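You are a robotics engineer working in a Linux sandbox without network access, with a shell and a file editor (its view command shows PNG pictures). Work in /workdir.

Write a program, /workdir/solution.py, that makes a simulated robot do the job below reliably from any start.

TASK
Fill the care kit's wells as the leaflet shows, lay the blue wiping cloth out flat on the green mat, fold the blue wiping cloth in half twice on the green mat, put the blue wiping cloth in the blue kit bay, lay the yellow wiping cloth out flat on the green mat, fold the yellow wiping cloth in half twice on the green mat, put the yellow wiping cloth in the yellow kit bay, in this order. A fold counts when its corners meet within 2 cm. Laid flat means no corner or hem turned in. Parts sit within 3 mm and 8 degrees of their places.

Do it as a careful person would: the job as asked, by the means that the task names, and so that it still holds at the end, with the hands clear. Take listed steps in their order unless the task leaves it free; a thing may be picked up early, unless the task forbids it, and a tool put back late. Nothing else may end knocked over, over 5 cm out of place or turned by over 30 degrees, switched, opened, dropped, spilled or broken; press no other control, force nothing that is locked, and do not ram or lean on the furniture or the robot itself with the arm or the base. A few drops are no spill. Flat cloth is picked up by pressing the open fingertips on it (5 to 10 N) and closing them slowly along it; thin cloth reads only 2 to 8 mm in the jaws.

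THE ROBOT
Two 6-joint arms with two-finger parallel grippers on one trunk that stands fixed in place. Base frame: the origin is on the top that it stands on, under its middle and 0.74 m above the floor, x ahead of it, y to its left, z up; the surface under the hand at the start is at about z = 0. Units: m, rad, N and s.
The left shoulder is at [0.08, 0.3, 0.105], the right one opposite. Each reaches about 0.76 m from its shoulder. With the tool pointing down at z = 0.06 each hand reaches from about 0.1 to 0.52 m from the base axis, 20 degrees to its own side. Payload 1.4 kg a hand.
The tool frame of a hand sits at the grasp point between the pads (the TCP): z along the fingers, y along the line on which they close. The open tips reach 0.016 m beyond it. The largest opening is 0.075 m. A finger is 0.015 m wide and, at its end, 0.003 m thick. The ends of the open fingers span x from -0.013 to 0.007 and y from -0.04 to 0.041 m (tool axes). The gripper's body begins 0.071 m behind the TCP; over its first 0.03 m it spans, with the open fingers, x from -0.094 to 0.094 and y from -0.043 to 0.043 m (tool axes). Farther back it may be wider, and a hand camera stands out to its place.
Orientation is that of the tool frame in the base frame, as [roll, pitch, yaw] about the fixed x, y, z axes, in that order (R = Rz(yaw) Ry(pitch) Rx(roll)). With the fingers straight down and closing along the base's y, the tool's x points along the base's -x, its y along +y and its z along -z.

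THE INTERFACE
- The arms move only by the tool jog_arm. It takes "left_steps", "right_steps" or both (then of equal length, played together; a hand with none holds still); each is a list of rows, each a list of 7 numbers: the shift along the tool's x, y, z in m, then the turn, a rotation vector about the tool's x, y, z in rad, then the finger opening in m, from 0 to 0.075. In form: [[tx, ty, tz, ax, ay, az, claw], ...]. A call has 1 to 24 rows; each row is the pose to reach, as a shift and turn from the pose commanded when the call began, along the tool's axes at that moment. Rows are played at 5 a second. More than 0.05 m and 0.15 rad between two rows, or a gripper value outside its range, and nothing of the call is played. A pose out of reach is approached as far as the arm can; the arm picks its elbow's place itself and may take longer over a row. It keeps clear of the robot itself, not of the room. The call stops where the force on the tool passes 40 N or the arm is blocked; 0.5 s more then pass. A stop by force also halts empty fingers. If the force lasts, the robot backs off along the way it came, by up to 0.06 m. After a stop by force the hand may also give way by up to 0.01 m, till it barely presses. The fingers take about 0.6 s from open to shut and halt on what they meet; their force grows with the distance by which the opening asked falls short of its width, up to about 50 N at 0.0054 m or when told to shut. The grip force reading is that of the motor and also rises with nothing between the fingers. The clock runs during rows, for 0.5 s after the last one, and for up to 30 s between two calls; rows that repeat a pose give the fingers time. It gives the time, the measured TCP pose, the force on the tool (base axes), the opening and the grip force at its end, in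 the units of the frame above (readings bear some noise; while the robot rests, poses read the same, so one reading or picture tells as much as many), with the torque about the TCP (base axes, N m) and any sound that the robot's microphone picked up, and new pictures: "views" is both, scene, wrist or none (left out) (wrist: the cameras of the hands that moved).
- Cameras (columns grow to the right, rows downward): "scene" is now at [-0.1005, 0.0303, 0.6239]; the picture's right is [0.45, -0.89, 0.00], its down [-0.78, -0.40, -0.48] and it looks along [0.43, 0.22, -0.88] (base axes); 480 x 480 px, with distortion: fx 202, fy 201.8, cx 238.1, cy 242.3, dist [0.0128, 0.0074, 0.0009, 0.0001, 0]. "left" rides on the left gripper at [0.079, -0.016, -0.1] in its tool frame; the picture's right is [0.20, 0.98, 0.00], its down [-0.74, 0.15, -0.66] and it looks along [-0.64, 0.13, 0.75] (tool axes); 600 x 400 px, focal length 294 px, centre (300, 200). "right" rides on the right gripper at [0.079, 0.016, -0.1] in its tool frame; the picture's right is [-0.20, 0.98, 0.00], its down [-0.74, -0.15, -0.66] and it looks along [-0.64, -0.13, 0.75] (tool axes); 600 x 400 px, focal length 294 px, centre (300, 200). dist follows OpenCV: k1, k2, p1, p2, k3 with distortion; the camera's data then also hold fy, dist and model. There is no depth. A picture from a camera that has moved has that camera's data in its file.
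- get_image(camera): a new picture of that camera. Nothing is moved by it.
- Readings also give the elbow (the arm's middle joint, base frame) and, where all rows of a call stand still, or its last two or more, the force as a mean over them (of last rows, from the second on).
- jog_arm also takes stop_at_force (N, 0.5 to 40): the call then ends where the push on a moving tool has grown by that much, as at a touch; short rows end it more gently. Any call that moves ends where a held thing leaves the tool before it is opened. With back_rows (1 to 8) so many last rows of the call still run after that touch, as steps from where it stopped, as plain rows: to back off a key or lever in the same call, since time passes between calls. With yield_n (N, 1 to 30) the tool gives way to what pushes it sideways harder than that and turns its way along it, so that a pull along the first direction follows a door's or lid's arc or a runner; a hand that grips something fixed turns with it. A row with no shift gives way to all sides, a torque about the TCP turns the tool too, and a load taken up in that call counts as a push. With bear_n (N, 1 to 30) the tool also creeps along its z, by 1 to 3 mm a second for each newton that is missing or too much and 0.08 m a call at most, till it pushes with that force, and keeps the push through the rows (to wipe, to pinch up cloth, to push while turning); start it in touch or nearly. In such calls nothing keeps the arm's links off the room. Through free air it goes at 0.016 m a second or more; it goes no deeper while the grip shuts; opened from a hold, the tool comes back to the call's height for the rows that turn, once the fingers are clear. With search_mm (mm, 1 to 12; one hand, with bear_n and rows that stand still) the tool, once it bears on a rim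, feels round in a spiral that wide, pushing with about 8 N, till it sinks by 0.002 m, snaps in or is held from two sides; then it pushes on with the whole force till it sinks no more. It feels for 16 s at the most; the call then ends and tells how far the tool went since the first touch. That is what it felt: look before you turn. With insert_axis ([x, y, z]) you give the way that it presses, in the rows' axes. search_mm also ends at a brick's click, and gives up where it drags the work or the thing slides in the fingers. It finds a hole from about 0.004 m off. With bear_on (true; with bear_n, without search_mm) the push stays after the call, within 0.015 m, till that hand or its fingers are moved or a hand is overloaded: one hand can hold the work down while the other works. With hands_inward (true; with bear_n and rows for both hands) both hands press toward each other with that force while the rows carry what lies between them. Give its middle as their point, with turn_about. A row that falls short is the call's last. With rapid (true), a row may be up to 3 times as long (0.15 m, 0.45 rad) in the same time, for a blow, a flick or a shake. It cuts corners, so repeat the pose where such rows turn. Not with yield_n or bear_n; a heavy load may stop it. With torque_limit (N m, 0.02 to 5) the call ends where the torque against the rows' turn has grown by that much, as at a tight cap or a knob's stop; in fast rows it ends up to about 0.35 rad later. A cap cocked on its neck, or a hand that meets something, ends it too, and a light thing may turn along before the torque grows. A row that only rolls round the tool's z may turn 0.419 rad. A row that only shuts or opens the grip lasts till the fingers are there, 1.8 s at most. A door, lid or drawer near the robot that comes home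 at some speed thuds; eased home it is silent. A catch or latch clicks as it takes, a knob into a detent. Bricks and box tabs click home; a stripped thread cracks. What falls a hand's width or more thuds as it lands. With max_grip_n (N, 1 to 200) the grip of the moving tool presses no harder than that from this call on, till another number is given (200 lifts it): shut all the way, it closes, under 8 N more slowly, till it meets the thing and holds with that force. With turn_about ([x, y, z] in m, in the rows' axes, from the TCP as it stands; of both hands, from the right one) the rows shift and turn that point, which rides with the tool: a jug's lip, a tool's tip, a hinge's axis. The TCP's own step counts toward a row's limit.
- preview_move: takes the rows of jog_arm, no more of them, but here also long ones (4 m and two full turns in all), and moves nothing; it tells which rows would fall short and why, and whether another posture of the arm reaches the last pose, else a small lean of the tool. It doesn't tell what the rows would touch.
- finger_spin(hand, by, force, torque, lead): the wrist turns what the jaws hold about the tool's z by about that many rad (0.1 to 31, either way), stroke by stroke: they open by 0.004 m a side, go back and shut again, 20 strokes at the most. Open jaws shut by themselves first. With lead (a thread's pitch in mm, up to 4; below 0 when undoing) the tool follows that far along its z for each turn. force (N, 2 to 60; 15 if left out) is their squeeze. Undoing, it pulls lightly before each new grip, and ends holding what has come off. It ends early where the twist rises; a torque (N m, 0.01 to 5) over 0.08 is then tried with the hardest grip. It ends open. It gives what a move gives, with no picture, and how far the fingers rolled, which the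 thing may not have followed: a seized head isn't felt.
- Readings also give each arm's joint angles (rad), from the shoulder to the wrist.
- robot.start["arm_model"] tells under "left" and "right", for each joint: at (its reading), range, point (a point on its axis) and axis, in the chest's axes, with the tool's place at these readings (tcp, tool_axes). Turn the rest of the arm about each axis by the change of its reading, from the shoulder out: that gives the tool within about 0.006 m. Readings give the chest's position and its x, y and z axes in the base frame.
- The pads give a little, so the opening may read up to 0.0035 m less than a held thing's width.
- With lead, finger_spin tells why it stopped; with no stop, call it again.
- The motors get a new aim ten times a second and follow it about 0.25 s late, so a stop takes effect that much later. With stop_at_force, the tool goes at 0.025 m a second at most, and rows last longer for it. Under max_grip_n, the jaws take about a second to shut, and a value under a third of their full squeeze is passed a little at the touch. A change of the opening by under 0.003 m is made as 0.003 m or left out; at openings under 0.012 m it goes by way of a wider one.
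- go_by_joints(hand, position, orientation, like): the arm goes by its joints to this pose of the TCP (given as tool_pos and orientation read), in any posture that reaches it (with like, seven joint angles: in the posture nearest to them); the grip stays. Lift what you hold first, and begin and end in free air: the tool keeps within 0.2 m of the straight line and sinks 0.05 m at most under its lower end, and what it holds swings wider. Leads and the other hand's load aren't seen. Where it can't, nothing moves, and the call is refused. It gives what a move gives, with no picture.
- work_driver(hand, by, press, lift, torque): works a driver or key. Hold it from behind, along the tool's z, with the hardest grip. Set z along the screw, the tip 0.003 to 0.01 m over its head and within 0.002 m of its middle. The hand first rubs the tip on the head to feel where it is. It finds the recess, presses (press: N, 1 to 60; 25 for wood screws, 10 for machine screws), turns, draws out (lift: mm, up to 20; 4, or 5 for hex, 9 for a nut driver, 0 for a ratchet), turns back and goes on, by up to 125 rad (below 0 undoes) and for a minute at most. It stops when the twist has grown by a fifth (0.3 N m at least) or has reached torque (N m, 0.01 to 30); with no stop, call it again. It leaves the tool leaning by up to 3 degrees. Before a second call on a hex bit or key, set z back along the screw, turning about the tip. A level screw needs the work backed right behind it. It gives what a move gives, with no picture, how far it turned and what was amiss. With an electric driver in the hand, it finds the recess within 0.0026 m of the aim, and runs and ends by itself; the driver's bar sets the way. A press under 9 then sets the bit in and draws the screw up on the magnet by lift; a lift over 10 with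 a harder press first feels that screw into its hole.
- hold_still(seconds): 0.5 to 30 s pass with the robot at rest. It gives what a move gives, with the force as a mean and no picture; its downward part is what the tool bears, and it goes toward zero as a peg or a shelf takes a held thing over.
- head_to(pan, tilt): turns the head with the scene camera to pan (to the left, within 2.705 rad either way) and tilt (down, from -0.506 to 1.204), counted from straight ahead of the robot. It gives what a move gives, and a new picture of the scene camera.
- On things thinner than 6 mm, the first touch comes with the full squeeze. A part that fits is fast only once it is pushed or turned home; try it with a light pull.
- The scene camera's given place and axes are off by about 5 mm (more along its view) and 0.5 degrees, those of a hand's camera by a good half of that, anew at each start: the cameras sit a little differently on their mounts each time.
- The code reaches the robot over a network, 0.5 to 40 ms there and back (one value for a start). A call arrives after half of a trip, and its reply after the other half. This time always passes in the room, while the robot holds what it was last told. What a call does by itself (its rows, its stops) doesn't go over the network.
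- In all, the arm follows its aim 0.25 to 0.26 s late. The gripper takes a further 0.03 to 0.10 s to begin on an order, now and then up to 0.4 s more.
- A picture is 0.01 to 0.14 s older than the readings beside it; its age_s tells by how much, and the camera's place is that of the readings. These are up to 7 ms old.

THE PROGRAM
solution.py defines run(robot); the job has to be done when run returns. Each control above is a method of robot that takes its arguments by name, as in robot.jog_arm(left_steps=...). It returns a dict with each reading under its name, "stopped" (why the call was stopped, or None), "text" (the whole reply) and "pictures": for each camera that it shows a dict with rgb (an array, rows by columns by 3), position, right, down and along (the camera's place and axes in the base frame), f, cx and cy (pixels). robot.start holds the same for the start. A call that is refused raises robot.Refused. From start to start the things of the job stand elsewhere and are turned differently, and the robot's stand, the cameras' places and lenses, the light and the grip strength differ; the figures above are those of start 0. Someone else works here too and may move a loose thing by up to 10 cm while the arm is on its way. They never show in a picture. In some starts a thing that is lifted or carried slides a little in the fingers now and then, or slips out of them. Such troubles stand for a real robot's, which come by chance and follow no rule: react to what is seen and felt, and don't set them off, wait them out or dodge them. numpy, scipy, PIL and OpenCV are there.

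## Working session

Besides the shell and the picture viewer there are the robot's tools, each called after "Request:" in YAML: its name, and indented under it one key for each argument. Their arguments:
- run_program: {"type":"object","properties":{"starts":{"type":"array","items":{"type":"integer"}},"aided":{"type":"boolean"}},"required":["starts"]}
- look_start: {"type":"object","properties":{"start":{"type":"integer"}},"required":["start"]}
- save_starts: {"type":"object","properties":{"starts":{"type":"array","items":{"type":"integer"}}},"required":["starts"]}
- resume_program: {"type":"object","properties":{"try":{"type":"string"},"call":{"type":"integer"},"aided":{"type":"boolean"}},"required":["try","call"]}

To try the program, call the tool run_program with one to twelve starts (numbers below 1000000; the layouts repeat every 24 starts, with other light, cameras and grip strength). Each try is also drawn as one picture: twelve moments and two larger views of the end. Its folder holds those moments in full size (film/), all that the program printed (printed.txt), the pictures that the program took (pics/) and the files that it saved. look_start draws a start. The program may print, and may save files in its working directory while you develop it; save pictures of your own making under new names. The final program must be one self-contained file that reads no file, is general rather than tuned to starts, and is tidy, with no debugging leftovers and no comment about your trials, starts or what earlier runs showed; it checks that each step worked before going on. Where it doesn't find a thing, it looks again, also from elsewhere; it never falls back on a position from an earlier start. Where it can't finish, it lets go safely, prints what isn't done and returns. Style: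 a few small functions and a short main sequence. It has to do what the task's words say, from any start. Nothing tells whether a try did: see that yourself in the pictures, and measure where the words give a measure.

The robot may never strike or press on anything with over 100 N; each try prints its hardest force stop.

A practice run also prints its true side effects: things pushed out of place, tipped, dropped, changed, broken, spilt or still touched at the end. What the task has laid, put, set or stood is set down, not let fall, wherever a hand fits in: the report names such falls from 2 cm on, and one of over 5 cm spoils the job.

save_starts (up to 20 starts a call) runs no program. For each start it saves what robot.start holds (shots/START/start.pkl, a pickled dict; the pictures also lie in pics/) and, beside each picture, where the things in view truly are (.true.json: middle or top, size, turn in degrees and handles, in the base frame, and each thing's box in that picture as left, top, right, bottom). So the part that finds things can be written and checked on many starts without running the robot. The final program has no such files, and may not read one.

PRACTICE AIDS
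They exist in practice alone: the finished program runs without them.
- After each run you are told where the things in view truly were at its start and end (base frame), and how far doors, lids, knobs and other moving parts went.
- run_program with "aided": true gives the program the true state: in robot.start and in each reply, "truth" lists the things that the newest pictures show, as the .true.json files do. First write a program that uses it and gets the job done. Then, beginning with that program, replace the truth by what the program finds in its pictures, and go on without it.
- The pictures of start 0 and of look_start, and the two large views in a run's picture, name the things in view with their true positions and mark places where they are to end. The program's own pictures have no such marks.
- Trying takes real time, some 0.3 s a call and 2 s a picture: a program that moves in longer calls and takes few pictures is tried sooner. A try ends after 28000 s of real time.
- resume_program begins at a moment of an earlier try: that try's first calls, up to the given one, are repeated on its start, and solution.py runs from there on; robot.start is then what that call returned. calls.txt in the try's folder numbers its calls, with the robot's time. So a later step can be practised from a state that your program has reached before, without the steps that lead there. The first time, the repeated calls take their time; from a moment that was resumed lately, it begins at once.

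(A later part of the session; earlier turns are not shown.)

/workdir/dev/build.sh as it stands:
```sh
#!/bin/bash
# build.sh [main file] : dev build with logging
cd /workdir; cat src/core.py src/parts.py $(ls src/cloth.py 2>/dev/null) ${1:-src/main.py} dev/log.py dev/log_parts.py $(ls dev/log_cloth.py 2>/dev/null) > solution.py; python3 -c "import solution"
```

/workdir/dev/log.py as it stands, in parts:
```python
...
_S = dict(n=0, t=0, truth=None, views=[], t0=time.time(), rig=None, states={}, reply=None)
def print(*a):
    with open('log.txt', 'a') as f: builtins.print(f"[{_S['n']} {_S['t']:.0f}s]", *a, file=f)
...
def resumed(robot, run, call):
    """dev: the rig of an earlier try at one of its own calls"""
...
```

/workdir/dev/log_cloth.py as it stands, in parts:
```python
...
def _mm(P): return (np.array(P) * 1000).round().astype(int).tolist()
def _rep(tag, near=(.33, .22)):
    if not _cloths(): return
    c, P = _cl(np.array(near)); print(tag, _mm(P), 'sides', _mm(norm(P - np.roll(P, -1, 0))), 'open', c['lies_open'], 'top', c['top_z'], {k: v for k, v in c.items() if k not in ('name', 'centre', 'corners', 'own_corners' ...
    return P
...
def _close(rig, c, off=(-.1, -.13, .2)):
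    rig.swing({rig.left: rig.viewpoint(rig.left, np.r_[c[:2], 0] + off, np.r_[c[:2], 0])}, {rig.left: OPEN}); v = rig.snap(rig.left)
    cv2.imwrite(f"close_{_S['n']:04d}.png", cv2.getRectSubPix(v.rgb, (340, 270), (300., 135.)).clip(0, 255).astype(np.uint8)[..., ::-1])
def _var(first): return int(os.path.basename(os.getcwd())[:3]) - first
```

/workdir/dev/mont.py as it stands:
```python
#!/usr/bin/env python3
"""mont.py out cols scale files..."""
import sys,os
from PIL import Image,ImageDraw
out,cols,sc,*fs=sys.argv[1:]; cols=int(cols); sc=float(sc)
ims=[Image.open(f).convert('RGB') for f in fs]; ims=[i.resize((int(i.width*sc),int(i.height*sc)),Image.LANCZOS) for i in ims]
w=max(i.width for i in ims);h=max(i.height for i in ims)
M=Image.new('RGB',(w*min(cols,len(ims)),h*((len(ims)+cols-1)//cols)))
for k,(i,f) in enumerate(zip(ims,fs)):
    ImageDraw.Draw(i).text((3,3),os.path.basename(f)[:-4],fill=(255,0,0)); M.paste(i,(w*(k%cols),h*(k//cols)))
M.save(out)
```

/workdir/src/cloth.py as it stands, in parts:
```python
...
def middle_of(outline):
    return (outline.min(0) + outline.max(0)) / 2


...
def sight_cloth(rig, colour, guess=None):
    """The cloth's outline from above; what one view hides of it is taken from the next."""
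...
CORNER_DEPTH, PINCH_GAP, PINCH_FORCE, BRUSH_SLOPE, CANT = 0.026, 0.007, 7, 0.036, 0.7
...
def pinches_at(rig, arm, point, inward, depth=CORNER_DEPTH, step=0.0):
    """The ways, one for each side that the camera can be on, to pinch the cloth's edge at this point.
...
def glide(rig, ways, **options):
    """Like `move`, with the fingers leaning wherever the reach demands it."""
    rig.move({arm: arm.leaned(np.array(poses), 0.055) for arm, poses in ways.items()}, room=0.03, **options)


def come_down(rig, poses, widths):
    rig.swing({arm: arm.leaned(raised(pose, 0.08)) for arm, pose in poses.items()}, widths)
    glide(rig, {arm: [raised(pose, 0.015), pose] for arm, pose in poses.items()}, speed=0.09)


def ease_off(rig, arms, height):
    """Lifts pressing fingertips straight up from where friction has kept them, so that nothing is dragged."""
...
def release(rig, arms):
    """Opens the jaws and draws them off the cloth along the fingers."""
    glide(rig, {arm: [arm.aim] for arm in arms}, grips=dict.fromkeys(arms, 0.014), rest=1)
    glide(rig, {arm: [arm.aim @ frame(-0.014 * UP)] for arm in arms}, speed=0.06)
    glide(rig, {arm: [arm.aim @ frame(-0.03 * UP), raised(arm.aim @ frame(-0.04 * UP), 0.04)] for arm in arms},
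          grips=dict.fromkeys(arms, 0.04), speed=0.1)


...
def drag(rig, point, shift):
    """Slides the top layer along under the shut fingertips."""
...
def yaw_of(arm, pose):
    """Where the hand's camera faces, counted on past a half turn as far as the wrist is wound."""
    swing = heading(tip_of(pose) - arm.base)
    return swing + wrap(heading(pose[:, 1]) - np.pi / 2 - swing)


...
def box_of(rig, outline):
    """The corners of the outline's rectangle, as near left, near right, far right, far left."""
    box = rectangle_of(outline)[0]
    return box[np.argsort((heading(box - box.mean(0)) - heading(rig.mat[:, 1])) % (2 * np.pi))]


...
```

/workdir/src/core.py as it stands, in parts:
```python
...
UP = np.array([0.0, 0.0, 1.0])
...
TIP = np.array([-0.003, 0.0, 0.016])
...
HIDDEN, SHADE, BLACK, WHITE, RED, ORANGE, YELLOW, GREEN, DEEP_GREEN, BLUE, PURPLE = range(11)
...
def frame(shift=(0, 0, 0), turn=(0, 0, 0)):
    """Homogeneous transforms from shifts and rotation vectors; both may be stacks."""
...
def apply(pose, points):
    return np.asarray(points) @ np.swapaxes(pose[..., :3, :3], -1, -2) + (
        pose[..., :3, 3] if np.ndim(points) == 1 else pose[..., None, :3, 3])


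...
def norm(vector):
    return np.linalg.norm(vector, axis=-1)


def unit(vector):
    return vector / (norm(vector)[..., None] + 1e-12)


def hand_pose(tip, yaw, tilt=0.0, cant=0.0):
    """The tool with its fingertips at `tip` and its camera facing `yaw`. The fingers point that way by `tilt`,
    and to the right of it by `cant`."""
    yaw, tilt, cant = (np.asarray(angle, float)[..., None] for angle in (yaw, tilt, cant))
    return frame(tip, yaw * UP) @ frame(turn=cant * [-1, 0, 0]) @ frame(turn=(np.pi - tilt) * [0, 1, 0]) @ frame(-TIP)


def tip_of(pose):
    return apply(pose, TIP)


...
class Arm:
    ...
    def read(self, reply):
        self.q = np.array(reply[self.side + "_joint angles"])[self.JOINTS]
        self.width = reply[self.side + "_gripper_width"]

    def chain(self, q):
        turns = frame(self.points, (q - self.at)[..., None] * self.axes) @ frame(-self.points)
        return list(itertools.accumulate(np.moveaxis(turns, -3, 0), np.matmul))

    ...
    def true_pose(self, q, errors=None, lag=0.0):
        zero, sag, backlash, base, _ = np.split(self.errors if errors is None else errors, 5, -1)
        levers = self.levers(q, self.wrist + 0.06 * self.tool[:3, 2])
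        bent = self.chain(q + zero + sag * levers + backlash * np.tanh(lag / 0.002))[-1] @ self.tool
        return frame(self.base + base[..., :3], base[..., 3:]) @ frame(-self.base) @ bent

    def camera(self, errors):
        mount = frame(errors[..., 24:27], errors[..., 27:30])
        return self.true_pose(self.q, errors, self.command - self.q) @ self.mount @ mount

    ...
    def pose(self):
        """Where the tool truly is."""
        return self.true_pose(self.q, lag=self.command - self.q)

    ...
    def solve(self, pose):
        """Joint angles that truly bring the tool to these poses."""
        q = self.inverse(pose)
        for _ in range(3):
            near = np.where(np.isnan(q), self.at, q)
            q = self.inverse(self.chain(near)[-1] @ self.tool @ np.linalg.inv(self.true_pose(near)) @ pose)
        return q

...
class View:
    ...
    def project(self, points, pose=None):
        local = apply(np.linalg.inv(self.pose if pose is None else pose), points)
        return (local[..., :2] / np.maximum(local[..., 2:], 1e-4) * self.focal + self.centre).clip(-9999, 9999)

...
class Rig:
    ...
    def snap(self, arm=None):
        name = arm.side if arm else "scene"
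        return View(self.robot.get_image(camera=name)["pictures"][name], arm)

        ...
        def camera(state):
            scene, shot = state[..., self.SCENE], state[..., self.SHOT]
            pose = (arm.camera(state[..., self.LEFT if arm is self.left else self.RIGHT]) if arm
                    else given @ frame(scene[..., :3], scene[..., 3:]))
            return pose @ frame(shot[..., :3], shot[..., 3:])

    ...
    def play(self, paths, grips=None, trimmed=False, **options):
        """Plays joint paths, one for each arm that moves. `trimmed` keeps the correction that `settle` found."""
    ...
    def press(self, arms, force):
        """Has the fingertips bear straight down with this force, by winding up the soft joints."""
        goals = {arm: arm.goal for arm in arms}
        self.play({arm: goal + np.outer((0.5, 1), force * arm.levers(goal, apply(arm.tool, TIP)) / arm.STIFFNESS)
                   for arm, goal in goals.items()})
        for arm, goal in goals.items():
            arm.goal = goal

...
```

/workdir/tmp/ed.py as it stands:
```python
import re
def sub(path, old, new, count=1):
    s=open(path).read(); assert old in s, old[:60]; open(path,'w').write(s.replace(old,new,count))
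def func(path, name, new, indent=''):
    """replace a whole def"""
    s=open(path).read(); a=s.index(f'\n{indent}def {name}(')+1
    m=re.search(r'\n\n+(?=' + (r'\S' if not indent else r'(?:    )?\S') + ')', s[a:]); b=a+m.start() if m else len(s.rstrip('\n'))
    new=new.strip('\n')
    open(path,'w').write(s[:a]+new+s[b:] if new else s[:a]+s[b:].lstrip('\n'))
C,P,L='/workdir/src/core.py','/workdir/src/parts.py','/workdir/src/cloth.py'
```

Request:
resume_program:
  try: "040_start9"
  call: 459
  aided: true

```text
start 9: the program ran to its end; ended at 735 s after 21 calls; force stops 0; side effects: none; picture: runs/049_start9/film.png
truly, at the start (base frame, m): cleaner bottle middle [0.241, 0.387, 0.057], turned 71.0 degrees; defoamer bottle middle [0.204, 0.201, 0.045], turned 67.0 degrees; test strip tube middle [0.341, 0.293, 0.039], turned 94.0 degrees; grease pot middle [0.396, 0.358, 0.024], turned 66.0 degrees; drain stopper middle [0.383, 0.237, 0.022], turned 88.0 degrees; fuse case middle [0.238, 0.317, 0.025], turned 95.0 degrees; hand brush middle [0.386, 0.116, 0.024], turned 90.0 degrees; wiping cloth middle [0.378, -0.049, 0.019], its own corners [[0.423, -0.158, 0.024], [0.366, -0.081, 0.001], [0.276, 0.072, 0.003], [0.41, -0.138, 0.039]], 25% lying open; green mat top [0.335, 0.25, 0.002], turned 90.0 degrees; blue kit bay top [0.412, 0.555, 0.004], turned 90.0 degrees; wiping cloth middle [0.166, -0.065, 0.016], its own corners [[0.281, -0.098, 0.003], [0.185, -0.076, 0.001], [0.16, 0.085, 0.011], [0.046, -0.073, 0.003]], 30% lying open; yellow kit bay top [0.218, 0.555, 0.004], turned 90.0 degrees; care kit tray middle [0.315, 0.597, 0.012], turned 90.0 degrees
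truly, at the end (base frame, m): cleaner bottle middle [0.152, 0.697, 0.059], turned 170.0 degrees; defoamer bottle middle [0.21, 0.696, 0.047], turned 87.0 degrees; test strip tube middle [0.262, 0.696, 0.041], turned 124.0 degrees; grease pot middle [0.321, 0.696, 0.026], turned 86.0 degrees; wiping cloth middle [0.434, 0.196, 0.01], its own corners [[0.483, 0.099, 0.004], [0.513, 0.288, 0.003], [0.478, 0.085, 0.007], [0.49, 0.115, 0.003]], 31% lying open; green mat top [0.335, 0.25, 0.002], turned 90.0 degrees; wiping cloth middle [0.165, -0.067, 0.016], its own corners [[0.281, -0.096, 0.005], [0.184, -0.076, 0.001], [0.16, 0.084, 0.003], [0.044, -0.073, 0.004]], 30% lying open; yellow kit bay top [0.218, 0.555, 0.004], turned 90.0 degrees; care kit tray middle [0.315, 0.597, 0.012], turned 90.0 degrees
```

```bash
cd /workdir; cut -c1-200 runs/049*/log.txt | head -20; python3 dev/mont.py tmp/a.png 2 1 runs/049*/top_*.png runs/049*/close_*.png
```

```text
[0 0s] VARIANT 0.6 0.04 0 1
[463 703s] SIGHT v 1 area 0.51 stray 9.2 [[340, 107], [489, 97], [507, 398], [365, 406]] [150, 301, 142, 300]
[463 703s]   truth [[486, 98, 4], [497, 389, 3], [508, 388, 16], [488, 104, 5]] sides [291, 17, 285, 6] open 0.5 top 0.018 
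[463 703s] PINCH [('left', [449, 384], 'yaw', -4, 'tilt', 1, 0.0)]
[468 719s]   nip [('left', 0.0084)]
[468 719s]   widths [0.0084]
[470 720s] lifted [[482, 99, 5], [486, 389, 3], [493, 288, 47], [488, 125, 4]] sides [290, 110, 169, 27] open 0.45 top 0.065 
[471 724s]   release at [[430, 122, 18]] aim [[431, 123, 16]] [0.0084]
[478 732s] SIGHT v 4 area 0.32 stray 16.6 [[342, 129], [481, 80], [524, 327], [362, 254]] [147, 251, 178, 127]
[478 732s]   truth [[482, 99, 4], [512, 288, 3], [477, 85, 7], [489, 115, 3]] sides [191, 206, 33, 17] open 0.31 top 0.032 
[480 735s] END real 1668 cpu 3 pics 6
```

View /workdir/tmp/a.png

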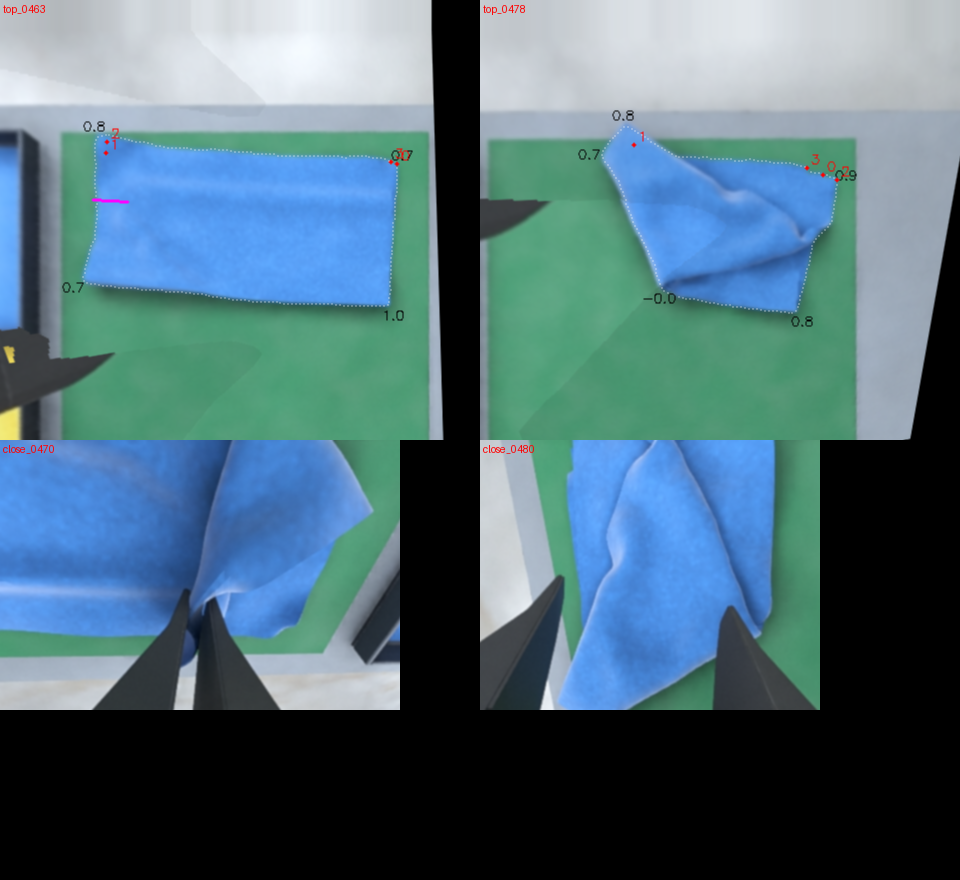

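```bash
cd /workdir && cat > dev/m_g1.py <<'EOF'


def _hand(rig, arm=None, zoom=2):
    arm = arm or rig.left; v = rig.snap(arm); v.pose = arm.camera(arm.errors); c = v.project(tip_of(arm.pose)) - (0, 10)
    cv2.imwrite(f"close_{_S['n']:04d}.png", cv2.resize(cv2.getRectSubPix(v.rgb, (int(330 / zoom), int(260 / zoom)), tuple(map(float, c))), None, fx=zoom, fy=zoom, interpolation=cv2.INTER_CUBIC).clip(0, 255).astype(np.uint8)[..., ::-1])
def tips(a): return (apply(a.pose, [TIP + (0, a.width / 2, 0), TIP - (0, a.width / 2, 0)]))
def nip2(rig, way, force, follow, lead):
    L = rig.left; W = way.depth + PINCH_GAP
    def show(t):
        T = tips(L); d = (T - way.point) @ way.inward; o = np.argsort(d); print('   ', t, 'outer/inner d', _mm(d[o]), 'z', (T[o, 2] * 1000).round(1), 'w', L.width); _hand(rig)
    come_down(rig, {L: way.pose}, {L: W}); rig.press([L], force); show('pressed')
    widths = np.r_[W, np.arange(W - 0.004, 0.0119, -0.004), 0, 0]
    path = L.solve(frame(np.outer(follow * (W - widths) / 2 + lead, way.inward)) @ way.pose); h = (len(widths) - 1) // 2
    try:
        for part in (slice(0, h), slice(h, -2), slice(-2, None)):
            rig.play({L: path[part]}, {L: widths[part]}, True); show('closing')
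        ease_off(rig, [L], .012); show('up')
    except Trouble as t: print(t)

def run(robot):
    side, share, depth, step, force, follow, lead, high = T = TESTS[_var(50)]; print('VARIANT', T)
    rig = resumed(robot, '040_start9', 459); arm = rig.left
    o = sight_cloth(rig, BLUE, np.array([.42, .25, 0])); box = box_of(rig, o)
    first, last = (box[[0, 1]] + share * (box[[3, 2]] - box[[0, 1]]))[::side]; first = o[norm(o - first).argmin()]
    way = min(pinches_at(rig, arm, first, unit(last - first), depth, step), key=lambda each: each.pose[0, 0])
    nip2(rig, way, force, follow, lead)
    profile = np.array([(0.05, 0.025), (0.25, 0.044), (0.5, 0.05), (0.7, 0.04), (0.87, 0.028), (1, 0.012)]); profile[:-1, 1] *= high
    a, b = first + 0.024 * way.inward, last - 0.022 * way.inward
    poses = hand_pose(a + np.outer(profile[:, 0], b - a) + np.outer(profile[:, 1], UP), yaw_of(arm, way.pose), 0, -side * CANT * profile[:, 0])
    glide(rig, {arm: poses[:2]}, speed=.08); _hand(rig, zoom=1); _rep('lifted', (.4, .25))
    glide(rig, {arm: poses[2:]}, speed=.08, rest=3); release(rig, [arm])
    o = sight_cloth(rig, BLUE, np.array([.42, .25 - .05 * side, 0])); _close(rig, middle_of(o), (-.06, .03, .22))
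TESTS = [(-1, .65, .036, .004, 7, 1, .007, 1)]
EOF
cat > dev/see.sh <<'EOF'
#!/bin/bash
# see.sh RUN [cols]: log + montage of close-ups and the last top view
cd /workdir; cut -c1-170 runs/$1*/log.txt | grep -v "^\[0 \|END real" | tail -${3:-16}; python3 -c "
from PIL import Image; import glob
f=sorted(glob.glob('runs/$1*/top_*.png'))[-1]; Image.open(f).crop((75,90,405,350)).save('tmp/top.png')"
python3 dev/mont.py tmp/a.png ${2:-4} 1 runs/$1*/close_*.png tmp/top.png
EOF
chmod +x dev/see.sh; dev/build.sh dev/m_g1.py && N=050 FROM=N python3 dev/dry.py 040_start9 | tail -3
```

```text
[478 17s]   release at [[445, 362, 16]] aim [[445, 362, 16]] [0.003]
[487 26s] END real 1 cpu 2 pics 11
```

Request:
resume_program:
  try: "040_start9"
  call: 459
  aided: true

```text
start 9: the program ran to its end; ended at 729 s after 23 calls; force stops 0; side effects: none; picture: runs/050_start9/film.png
truly, at the start (base frame, m): cleaner bottle middle [0.241, 0.387, 0.057], turned 71.0 degrees; defoamer bottle middle [0.204, 0.201, 0.045], turned 67.0 degrees; test strip tube middle [0.341, 0.293, 0.039], turned 94.0 degrees; grease pot middle [0.396, 0.358, 0.024], turned 66.0 degrees; drain stopper middle [0.383, 0.237, 0.022], turned 88.0 degrees; fuse case middle [0.238, 0.317, 0.025], turned 95.0 degrees; hand brush middle [0.386, 0.116, 0.024], turned 90.0 degrees; wiping cloth middle [0.378, -0.049, 0.019], its own corners [[0.423, -0.158, 0.024], [0.366, -0.081, 0.001], [0.276, 0.072, 0.003], [0.41, -0.138, 0.039]], 25% lying open; green mat top [0.335, 0.25, 0.002], turned 90.0 degrees; blue kit bay top [0.412, 0.555, 0.004], turned 90.0 degrees; wiping cloth middle [0.166, -0.065, 0.016], its own corners [[0.281, -0.098, 0.003], [0.185, -0.076, 0.001],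 [0.16, 0.085, 0.011], [0.046, -0.073, 0.003]], 30% lying open; yellow kit bay top [0.218, 0.555, 0.004], turned 90.0 degrees; care kit tray middle [0.315, 0.597, 0.012], turned 90.0 degrees
truly, at the end (base frame, m): cleaner bottle middle [0.152, 0.697, 0.059], turned 170.0 degrees; defoamer bottle middle [0.21, 0.696, 0.047], turned 87.0 degrees; test strip tube middle [0.262, 0.696, 0.041], turned 124.0 degrees; grease pot middle [0.321, 0.696, 0.026], turned 86.0 degrees; wiping cloth middle [0.428, 0.246, 0.005], its own corners [[0.484, 0.099, 0.006], [0.498, 0.39, 0.003], [0.518, 0.377, 0.01], [0.487, 0.097, 0.005]], 51% lying open; green mat top [0.335, 0.25, 0.002], turned 90.0 degrees; wiping cloth middle [0.165, -0.067, 0.016], its own corners [[0.281, -0.096, 0.005], [0.184, -0.076, 0.001], [0.16, 0.084, 0.003], [0.044, -0.073, 0.004]], 30% lying open; yellow kit bay top [0.218, 0.555, 0.004], turned 90.0 degrees; care kit tray middle [0.315, 0.597, 0.012], turned 90.0 degrees
```

```bash
cd /workdir; dev/see.sh 050
```

```text
[463 703s] SIGHT v 1 area 0.51 stray 9.1 [[340, 107], [489, 97], [507, 398], [365, 405]] [150, 302, 143, 299]
[463 703s]   truth [[486, 98, 4], [497, 389, 3], [508, 388, 16], [488, 104, 5]] sides [291, 17, 285, 6] open 0.5 top 0.018 
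[466 709s]     pressed outer/inner d [-8, 35] z [1.  4.2] w 0.0428
[468 710s]     closing outer/inner d [-1, 30] z [0.8 2.4] w 0.0309
[470 712s] REPLY jog_arm stopped in row 4 (left hand): the held thing left the tool; the commanded pose is now the measured one []
[470 712s] stopped in row 4 (left hand): the held thing left the tool; the commanded pose is now the measured one
[472 714s] lifted [[483, 99, 6], [497, 390, 3], [517, 377, 10], [486, 97, 5]] sides [291, 25, 282, 4] open 0.51 top 0.017 
[473 718s]   release at [[454, 381, 18]] aim [[456, 378, 16]] [0.0147]
[480 726s] SIGHT v 6 area 0.51 stray 13.3 [[344, 97], [493, 95], [513, 393], [367, 401]] [149, 298, 147, 305]
[480 726s]   truth [[483, 99, 6], [497, 390, 3], [517, 377, 10], [486, 97, 5]] sides [291, 25, 282, 4] open 0.51 top 0.017 
```

View /workdir/tmp/a.png

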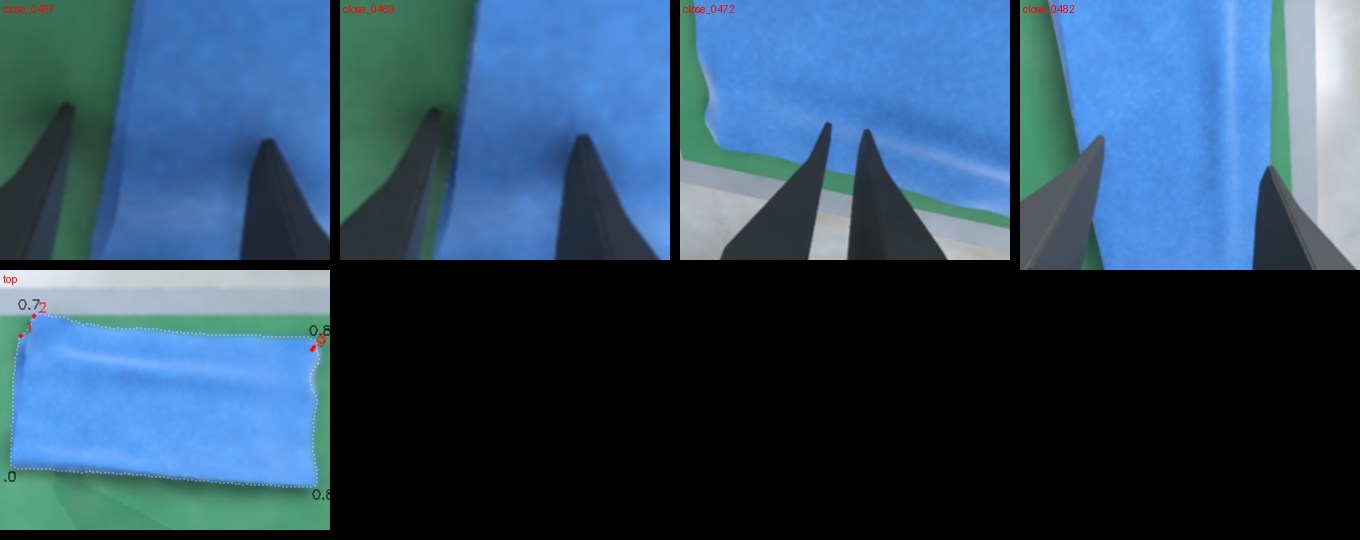

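```bash
cd /workdir && python3 - <<'EOF'
exec(open('tmp/ed.py').read())
func(C,'levers','''
    def levers(self, q, spot, force=UP):
        """The joints' torques that make this spot of the hand push with that force."""
        links = self.chain(q)
        return np.stack([np.cross(link[..., :3, :3] @ axis, apply(links[-1], spot) - apply(link, point)) @ force
                         for link, point, axis in zip(links, self.points, self.axes)], -1)

    def windup(self, force):
        """How far the soft joints have to be sent beyond their goal for the fingertips to push with this force."""
        return self.levers(self.goal, apply(self.tool, TIP), force) / self.STIFFNESS
''','    ')
sub(C,"def levers(self, q, spot, force=UP):","def levers(self, q, spot, force):")
sub(C,"self.levers(q, self.wrist + 0.06 * self.tool[:3, 2])","self.levers(q, self.wrist + 0.06 * self.tool[:3, 2], -UP)")
func(C,'press','''
    def press(self, arms, force, sideways=0.0):
        """Has the fingertips bear straight down with this force, and push with the force `sideways` as well."""
        goals = {arm: arm.goal for arm in arms}
        self.play({arm: goal + [arm.windup(-force * UP / 2), arm.windup(sideways - force * UP)] for arm, goal in goals.items()})
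        for arm, goal in goals.items():
            arm.goal = goal
''','    ')
G='dev/m_g1.py'
s=open(G).read(); a=s.index('def nip2'); b=s.index('def run')
s=s[:a]+'''def nip2(rig, way, force, follow, lead):
    L = rig.left; W = way.depth + PINCH_GAP
    def show(t):
        T = tips(L); d = (T - way.point) @ way.inward; o = np.argsort(d); print('   ', t, 'outer/inner d', _mm(d[o]), 'z', (T[o, 2] * 1000).round(1), 'w', L.width); _hand(rig)
    come_down(rig, {L: way.pose}, {L: W}); rig.press([L], force, lead * force * way.inward); show('pressed')
    mid = tip_of(way.pose)
    for end in (.027, .016, 0):
        for _ in range(3):
            try:
                widths = np.r_[np.arange(L.width, max(end + .001, 0.0119), -0.004), end, end]
                cants = way.step / widths.clip(.014) - way.step / W
                path = L.solve(frame(mid + np.outer(follow * (W - widths) / 2, way.inward), np.outer(cants, np.cross(way.inward, UP))) @ frame(-mid) @ way.pose)
                rig.play({L: path}, {L: widths}, True); break
            except Trouble: rig.press([L], force, lead * force * way.inward)
        show('closing')
    for _ in range(2):
        with contextlib.suppress(Trouble): ease_off(rig, [L], .012); break
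    show('up')

'''+s[b:]
s=s[:s.index('TESTS =')].replace('_var(50)','_var(51)')+'TESTS = [(-1, .65, .036, .004, 5, 1, .5, 1), (1, .65, .036, .004, 5, 1, .6, 1)]\n'
open(G,'w').write(s)
EOF
dev/build.sh dev/m_g1.py && N=051 FROM=N python3 dev/dry.py 040_start9 | tail -9
```

```text
[466 8s]     pressed outer/inner d [8, 50] z [-13.9  -7.6] w 0.043
[468 9s]     closing outer/inner d [24, 50] z [-12.9  -7.4] w 0.027
[470 11s]     closing outer/inner d [35, 50] z [-11.7  -6.9] w 0.016
[472 12s]     closing outer/inner d [49, 52] z [-9.4 -8.4] w 0.003
[474 13s]     up outer/inner d [49, 52] z [13.5 14.4] w 0.003
[477 15s] lifted [[471, 516, 5], [446, 497, 35], [471, 469, 22], [467, 504, 5]] sides [43, 40, 39, 13] open 0.25 top 0.044 
[478 18s]   release at [[445, 362, 16]] aim [[445, 362, 16]] [0.003]
[487 28s] END real 1 cpu 2 pics 11
```

Request:
resume_program:
  try: "040_start9"
  call: 459
  aided: true

```text
start 9: the program ran to its end; ended at 732 s after 28 calls; force stops 0; side effects: none; picture: runs/051_start9/film.png
truly, at the start (base frame, m): cleaner bottle middle [0.241, 0.387, 0.057], turned 71.0 degrees; defoamer bottle middle [0.204, 0.201, 0.045], turned 67.0 degrees; test strip tube middle [0.341, 0.293, 0.039], turned 94.0 degrees; grease pot middle [0.396, 0.358, 0.024], turned 66.0 degrees; drain stopper middle [0.383, 0.237, 0.022], turned 88.0 degrees; fuse case middle [0.238, 0.317, 0.025], turned 95.0 degrees; hand brush middle [0.386, 0.116, 0.024], turned 90.0 degrees; wiping cloth middle [0.378, -0.049, 0.019], its own corners [[0.423, -0.158, 0.024], [0.366, -0.081, 0.001], [0.276, 0.072, 0.003], [0.41, -0.138, 0.039]], 25% lying open; green mat top [0.335, 0.25, 0.002], turned 90.0 degrees; blue kit bay top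 [0.412, 0.555, 0.004], turned 90.0 degrees; wiping cloth middle [0.166, -0.065, 0.016], its own corners [[0.281, -0.098, 0.003], [0.185, -0.076, 0.001], [0.16, 0.085, 0.011], [0.046, -0.073, 0.003]], 30% lying open; yellow kit bay top [0.218, 0.555, 0.004], turned 90.0 degrees; care kit tray middle [0.315, 0.597, 0.012], turned 90.0 degrees
truly, at the end (base frame, m): cleaner bottle middle [0.152, 0.697, 0.059], turned 170.0 degrees; defoamer bottle middle [0.21, 0.696, 0.047], turned 87.0 degrees; test strip tube middle [0.262, 0.696, 0.041], turned 124.0 degrees; grease pot middle [0.321, 0.696, 0.026], turned 86.0 degrees; wiping cloth middle [0.438, 0.298, 0.01], its own corners [[0.521, 0.184, 0.003], [0.498, 0.39, 0.003], [0.509, 0.389, 0.013], [0.497, 0.375, 0.02]], 34% lying open; green mat top [0.335, 0.25, 0.002], turned 90.0 degrees; wiping cloth middle [0.165, -0.067, 0.016], its own corners [[0.281, -0.096, 0.005], [0.184, -0.076, 0.001], [0.16, 0.084, 0.003], [0.044, -0.073, 0.004]], 30% lying open; yellow kit bay top [0.218, 0.555, 0.004], turned 90.0 degrees; care kit tray middle [0.315, 0.597, 0.012], turned 90.0 degrees
```

```bash
cd /workdir; dev/see.sh 051
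```

```text
[463 703s] SIGHT v 1 area 0.51 stray 9.2 [[340, 107], [489, 97], [507, 398], [365, 405]] [150, 302, 143, 299]
[463 703s]   truth [[486, 98, 4], [497, 389, 3], [508, 388, 16], [488, 104, 5]] sides [291, 17, 285, 6] open 0.5 top 0.018 
[466 709s]     pressed outer/inner d [-6, 37] z [1.  4.8] w 0.043
[468 711s]     closing outer/inner d [3, 30] z [1.3 4.1] w 0.0267
[470 712s]     closing outer/inner d [15, 31] z [2.1 5.6] w 0.0164
[472 714s]     closing outer/inner d [40, 41] z [4.9 5.4] w 0.0019
[474 715s]     up outer/inner d [38, 39] z [15.4 16. ] w 0.0019
[477 717s] lifted [[476, 105, 4], [497, 389, 3], [508, 388, 16], [451, 147, 55]] sides [285, 17, 251, 71] open 0.46 top 0.056 
[478 721s]   release at [[455, 377, 15]] aim [[456, 378, 16]] [0.0019]
[485 730s] SIGHT v 9 area 0.33 stray 19.3 [[353, 252], [508, 162], [502, 394], [364, 402]] [179, 232, 138, 151]
[485 730s]   truth [[520, 184, 3], [497, 390, 3], [508, 389, 13], [496, 375, 20]] sides [207, 15, 20, 193] open 0.34 top 0.037 
```

View /workdir/tmp/a.png

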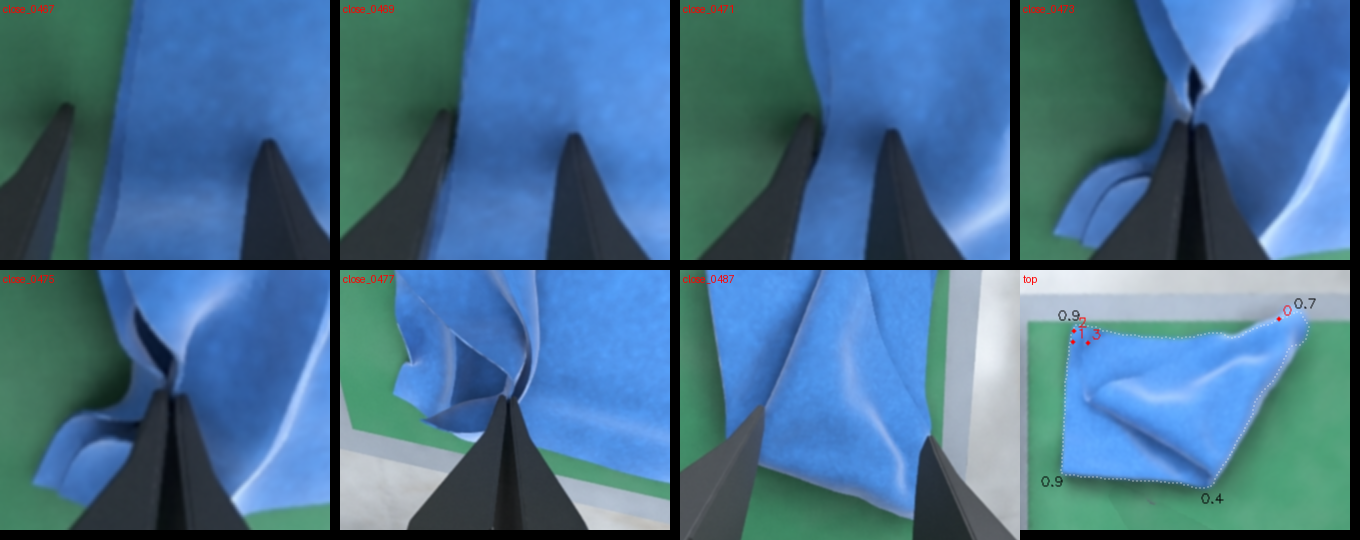

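```bash
cd /workdir && python3 - <<'EOF'
exec(open('tmp/ed.py').read())
G='dev/m_g1.py'
sub(G,"side, share, depth, step, force, follow, lead, high = T = TESTS[_var(51)]","side, share, back, on, depth, step, force, follow, lead, high = T = TESTS[_var(52)]")
sub(G,"    way = min(pinches_at(rig, arm, first, unit","    if back: drag(rig, first + .03 * unit(last - first), back * unit(last - first))\n    way = min(pinches_at(rig, arm, first + (PINCH_GAP + on) * unit(last - first), unit")
sub(G,"for end in (.027, .016, 0):","for end in (.03, .016, 0):")
s=open(G).read()
s=s[:s.index('TESTS =')]+'TESTS = [(-1, .6, .008, .005, .038, .0015, 7, 1, .25, 1), (1, .6, .016, .005, .038, .0015, 7, 1, .25, 1)]\n'
open(G,'w').write(s)
EOF
dev/build.sh dev/m_g1.py && N=052 FROM=N python3 dev/dry.py 040_start9 | tail -2
```

```text
[493 35s] END real 1 cpu 2 pics 11
```

Request:
resume_program:
  try: "040_start9"
  call: 459
  aided: true

```text
start 9: the program ran to its end; ended at 746 s after 36 calls; force stops 0; side effects: none; picture: runs/052_start9/film.png
truly, at the start (base frame, m): cleaner bottle middle [0.241, 0.387, 0.057], turned 71.0 degrees; defoamer bottle middle [0.204, 0.201, 0.045], turned 67.0 degrees; test strip tube middle [0.341, 0.293, 0.039], turned 94.0 degrees; grease pot middle [0.396, 0.358, 0.024], turned 66.0 degrees; drain stopper middle [0.383, 0.237, 0.022], turned 88.0 degrees; fuse case middle [0.238, 0.317, 0.025], turned 95.0 degrees; hand brush middle [0.386, 0.116, 0.024], turned 90.0 degrees; wiping cloth middle [0.378, -0.049, 0.019], its own corners [[0.423, -0.158, 0.024], [0.366, -0.081, 0.001], [0.276, 0.072, 0.003], [0.41, -0.138, 0.039]], 25% lying open; green mat top [0.335, 0.25, 0.002], turned 90.0 degrees; blue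 kit bay top [0.412, 0.555, 0.004], turned 90.0 degrees; wiping cloth middle [0.166, -0.065, 0.016], its own corners [[0.281, -0.098, 0.003], [0.185, -0.076, 0.001], [0.16, 0.085, 0.011], [0.046, -0.073, 0.003]], 30% lying open; yellow kit bay top [0.218, 0.555, 0.004], turned 90.0 degrees; care kit tray middle [0.315, 0.597, 0.012], turned 90.0 degrees
truly, at the end (base frame, m): cleaner bottle middle [0.152, 0.697, 0.059], turned 170.0 degrees; defoamer bottle middle [0.21, 0.696, 0.047], turned 87.0 degrees; test strip tube middle [0.262, 0.696, 0.041], turned 124.0 degrees; grease pot middle [0.321, 0.696, 0.026], turned 86.0 degrees; wiping cloth middle [0.432, 0.337, 0.009], its own corners [[0.507, 0.409, 0.006], [0.497, 0.386, 0.003], [0.508, 0.378, 0.003], [0.509, 0.418, 0.013]], 28% lying open; green mat top [0.335, 0.25, 0.002], turned 90.0 degrees; wiping cloth middle [0.165, -0.067, 0.016], its own corners [[0.281, -0.096, 0.005], [0.184, -0.076, 0.001], [0.16, 0.084, 0.003], [0.044, -0.073, 0.004]], 30% lying open; yellow kit bay top [0.218, 0.555, 0.004], turned 90.0 degrees; care kit tray middle [0.315, 0.597, 0.012], turned 90.0 degrees
```

```bash
cd /workdir; dev/see.sh 052
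```

```text
[463 702s] SIGHT v 1 area 0.51 stray 9.1 [[339, 106], [489, 97], [507, 398], [365, 405]] [150, 302, 143, 299]
[463 702s]   truth [[486, 98, 4], [497, 389, 3], [508, 388, 16], [488, 104, 5]] sides [291, 17, 285, 6] open 0.5 top 0.018 
[472 716s]     pressed outer/inner d [-7, 38] z [2.3 3.3] w 0.0451
[474 718s]     closing outer/inner d [2, 31] z [2.4 3. ] w 0.0283
[476 720s] REPLY jog_arm stopped in row 5 (left hand): the held thing left the tool; the commanded pose is now the measured one []
[478 722s]     closing outer/inner d [11, 28] z [2.1 2.9] w 0.0166
[480 723s]     closing outer/inner d [21, 27] z [2.3 2.8] w 0.0063
[482 725s]     up outer/inner d [25, 31] z [14.3 15. ] w 0.0061
[485 726s] lifted [[482, 172, 53], [494, 384, 3], [509, 374, 10], [485, 170, 53]] sides [218, 19, 210, 4] open 0.39 top 0.075 
[486 730s]   release at [[448, 381, 20]] aim [[449, 379, 16]] [0.0032]
[493 744s] SIGHT v 9 area 0.28 stray 16.3 [[348, 266], [501, 250], [512, 420], [369, 428]] [154, 171, 143, 163]
[493 744s]   truth [[506, 409, 6], [496, 386, 3], [507, 378, 3], [508, 418, 13]] sides [25, 14, 41, 12] open 0.28 top 0.029 
```

View /workdir/tmp/a.png

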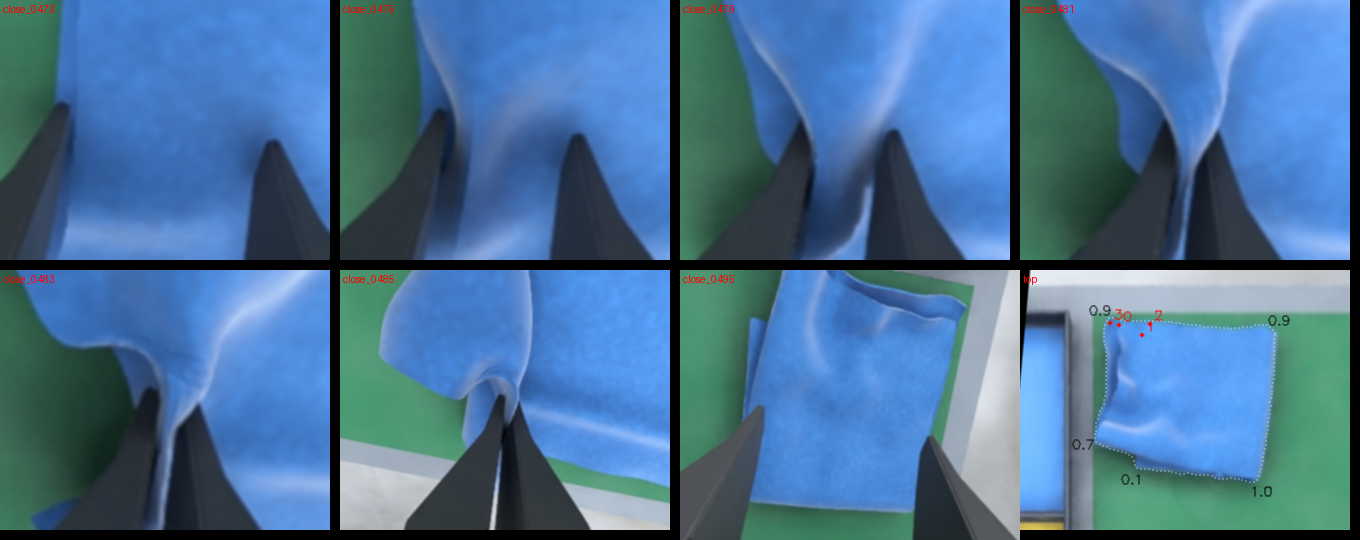

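```bash
cd /workdir
python3 - <<'EOF'
exec(open('tmp/ed.py').read())
G='dev/m_g1.py'
sub(G,"_var(52)","_var(53)")
sub(G,"for end in (.03, .016, 0):","for end in (0,):")
sub(G,"    show('up')\n","")
sub(G,"a, b = first + 0.024 * way.inward, last - 0.022 * way.inward","a, b = first + 0.035 * way.inward, last - 0.040 * way.inward")
sub(G,"glide(rig, {arm: poses[2:]}, speed=.08, rest=3); release","glide(rig, {arm: poses[2:]}, speed=.08, rest=3); _hand(rig, zoom=1); _rep('there', (.4, .25)); release")
s=open(G).read()
s=s[:s.index('TESTS =')]+'TESTS = [(1, .65, .016, .005, .038, .0015, 7, 1, .35, 1), (-1, .78, .008, .005, .033, .0015, 7, 1, .35, 1)]\n'
open(G,'w').write(s)
EOF
dev/build.sh dev/m_g1.py && N=053 FROM=N python3 dev/dry.py 040_start9 | tail -2
```

```text
[489 32s] END real 1 cpu 1 pics 9
```

Request:
resume_program:
  try: "040_start9"
  call: 459
  aided: true

```text
start 9: the program ran to its end; ended at 735 s after 30 calls; force stops 0; side effects: none; picture: runs/053_start9/film.png
truly, at the start (base frame, m): cleaner bottle middle [0.241, 0.387, 0.057], turned 71.0 degrees; defoamer bottle middle [0.204, 0.201, 0.045], turned 67.0 degrees; test strip tube middle [0.341, 0.293, 0.039], turned 94.0 degrees; grease pot middle [0.396, 0.358, 0.024], turned 66.0 degrees; drain stopper middle [0.383, 0.237, 0.022], turned 88.0 degrees; fuse case middle [0.238, 0.317, 0.025], turned 95.0 degrees; hand brush middle [0.386, 0.116, 0.024], turned 90.0 degrees; wiping cloth middle [0.378, -0.049, 0.019], its own corners [[0.423, -0.158, 0.024], [0.366, -0.081, 0.001], [0.276, 0.072, 0.003], [0.41, -0.138, 0.039]], 25% lying open; green mat top [0.335, 0.25, 0.002], turned 90.0 degrees; blue kit bay top [0.412, 0.555, 0.004], turned 90.0 degrees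; wiping cloth middle [0.166, -0.065, 0.016], its own corners [[0.281, -0.098, 0.003], [0.185, -0.076, 0.001], [0.16, 0.085, 0.011], [0.046, -0.073, 0.003]], 30% lying open; yellow kit bay top [0.218, 0.555, 0.004], turned 90.0 degrees; care kit tray middle [0.315, 0.597, 0.012], turned 90.0 degrees
truly, at the end (base frame, m): cleaner bottle middle [0.152, 0.697, 0.059], turned 170.0 degrees; defoamer bottle middle [0.21, 0.696, 0.047], turned 87.0 degrees; test strip tube middle [0.262, 0.696, 0.041], turned 124.0 degrees; grease pot middle [0.321, 0.696, 0.026], turned 86.0 degrees; wiping cloth middle [0.421, 0.176, 0.007], its own corners [[0.487, 0.098, 0.004], [0.48, 0.119, 0.021], [0.486, 0.106, 0.018], [0.488, 0.102, 0.005]], 26% lying open; green mat top [0.335, 0.25, 0.002], turned 90.0 degrees; wiping cloth middle [0.165, -0.067, 0.016], its own corners [[0.281, -0.096, 0.005], [0.184, -0.076, 0.001], [0.16, 0.084, 0.003], [0.044, -0.073, 0.004]], 30% lying open; yellow kit bay top [0.218, 0.555, 0.004], turned 90.0 degrees; care kit tray middle [0.315, 0.597, 0.012], turned 90.0 degrees
```

Request:
resume_program:
  try: "040_start9"
  call: 459
  aided: true

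```text
start 9: the program ran to its end; ended at 737 s after 30 calls; force stops 0; side effects: none; picture: runs/054_start9/film.png
truly, at the start (base frame, m): cleaner bottle middle [0.241, 0.387, 0.057], turned 71.0 degrees; defoamer bottle middle [0.204, 0.201, 0.045], turned 67.0 degrees; test strip tube middle [0.341, 0.293, 0.039], turned 94.0 degrees; grease pot middle [0.396, 0.358, 0.024], turned 66.0 degrees; drain stopper middle [0.383, 0.237, 0.022], turned 88.0 degrees; fuse case middle [0.238, 0.317, 0.025], turned 95.0 degrees; hand brush middle [0.386, 0.116, 0.024], turned 90.0 degrees; wiping cloth middle [0.378, -0.049, 0.019], its own corners [[0.423, -0.158, 0.024], [0.366, -0.081, 0.001], [0.276, 0.072, 0.003], [0.41, -0.138, 0.039]], 25% lying open; green mat top [0.335, 0.25, 0.002], turned 90.0 degrees; blue kit bay top [0.412, 0.555, 0.004], turned 90.0 degrees; wiping cloth middle [0.166, -0.065, 0.016], its own corners [[0.281, -0.098, 0.003], [0.185, -0.076, 0.001], [0.16, 0.085, 0.011], [0.046, -0.073, 0.003]], 30% lying open; yellow kit bay top [0.218, 0.555, 0.004], turned 90.0 degrees; care kit tray middle [0.315, 0.597, 0.012], turned 90.0 degrees
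truly, at the end (base frame, m): cleaner bottle middle [0.152, 0.697, 0.059], turned 170.0 degrees; defoamer bottle middle [0.21, 0.696, 0.047], turned 87.0 degrees; test strip tube middle [0.262, 0.696, 0.041], turned 124.0 degrees; grease pot middle [0.321, 0.696, 0.026], turned 86.0 degrees; wiping cloth middle [0.442, 0.291, 0.008], its own corners [[0.513, 0.137, 0.003], [0.498, 0.392, 0.003], [0.515, 0.382, 0.007], [0.504, 0.363, 0.018]], 36% lying open; green mat top [0.335, 0.25, 0.002], turned 90.0 degrees; wiping cloth middle [0.165, -0.067, 0.016], its own corners [[0.281, -0.096, 0.005], [0.184, -0.076, 0.001], [0.16, 0.084, 0.003], [0.044, -0.073, 0.004]], 30% lying open; yellow kit bay top [0.218, 0.555, 0.004], turned 90.0 degrees; care kit tray middle [0.315, 0.597, 0.012], turned 90.0 degrees
```

```bash
cd /workdir; dev/see.sh 053 6 7; mv tmp/a.png tmp/b.png; dev/see.sh 054 6 7; python3 dev/mont.py tmp/a.png 1 .85 tmp/b.png tmp/a.png
```

```text
[472 715s]     pressed outer/inner d [-4, 42] z [1.8 4.1] w 0.0454
[474 718s]     closing outer/inner d [23, 26] z [2.3 2.5] w 0.0025
[478 721s] lifted [[486, 98, 4], [475, 334, 31], [490, 322, 52], [487, 104, 5]] sides [238, 28, 223, 6] open 0.41 top 0.066 
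[480 725s] there [[486, 98, 4], [459, 171, 27], [478, 149, 39], [487, 103, 5]] sides [81, 31, 58, 5] open 0.26 top 0.052 
[480 725s]   release at [[438, 141, 18]] aim [[439, 140, 16]] [0.0025]
[487 733s] SIGHT v 7 area 0.26 stray 4.5 [[341, 106], [490, 97], [500, 250], [345, 253]] [149, 153, 154, 147]
[487 733s]   truth [[486, 98, 4], [479, 119, 21], [485, 106, 18], [487, 102, 5]] sides [28, 15, 14, 4] open 0.26 top 0.023 
[472 717s]     pressed outer/inner d [-6, 34] z [2.  3.1] w 0.0401
[474 719s]     closing outer/inner d [20, 23] z [2.2 2.5] w 0.0034
[478 723s] lifted [[486, 99, 7], [497, 390, 3], [514, 379, 12], [491, 185, 47]] sides [291, 22, 198, 95] open 0.49 top 0.061 
[480 726s] there [[512, 137, 3], [497, 391, 3], [514, 381, 11], [504, 355, 21]] sides [254, 21, 30, 219] open 0.36 top 0.035 
[480 726s]   release at [[473, 357, 16]] aim [[473, 360, 16]] [0.0021]
[487 735s] SIGHT v 7 area 0.36 stray 11.3 [[356, 249], [504, 115], [510, 393], [366, 401]] [199, 278, 144, 152]
[487 735s]   truth [[512, 137, 3], [497, 392, 3], [514, 382, 7], [503, 363, 18]] sides [255, 20, 25, 227] open 0.36 top 0.033 
```

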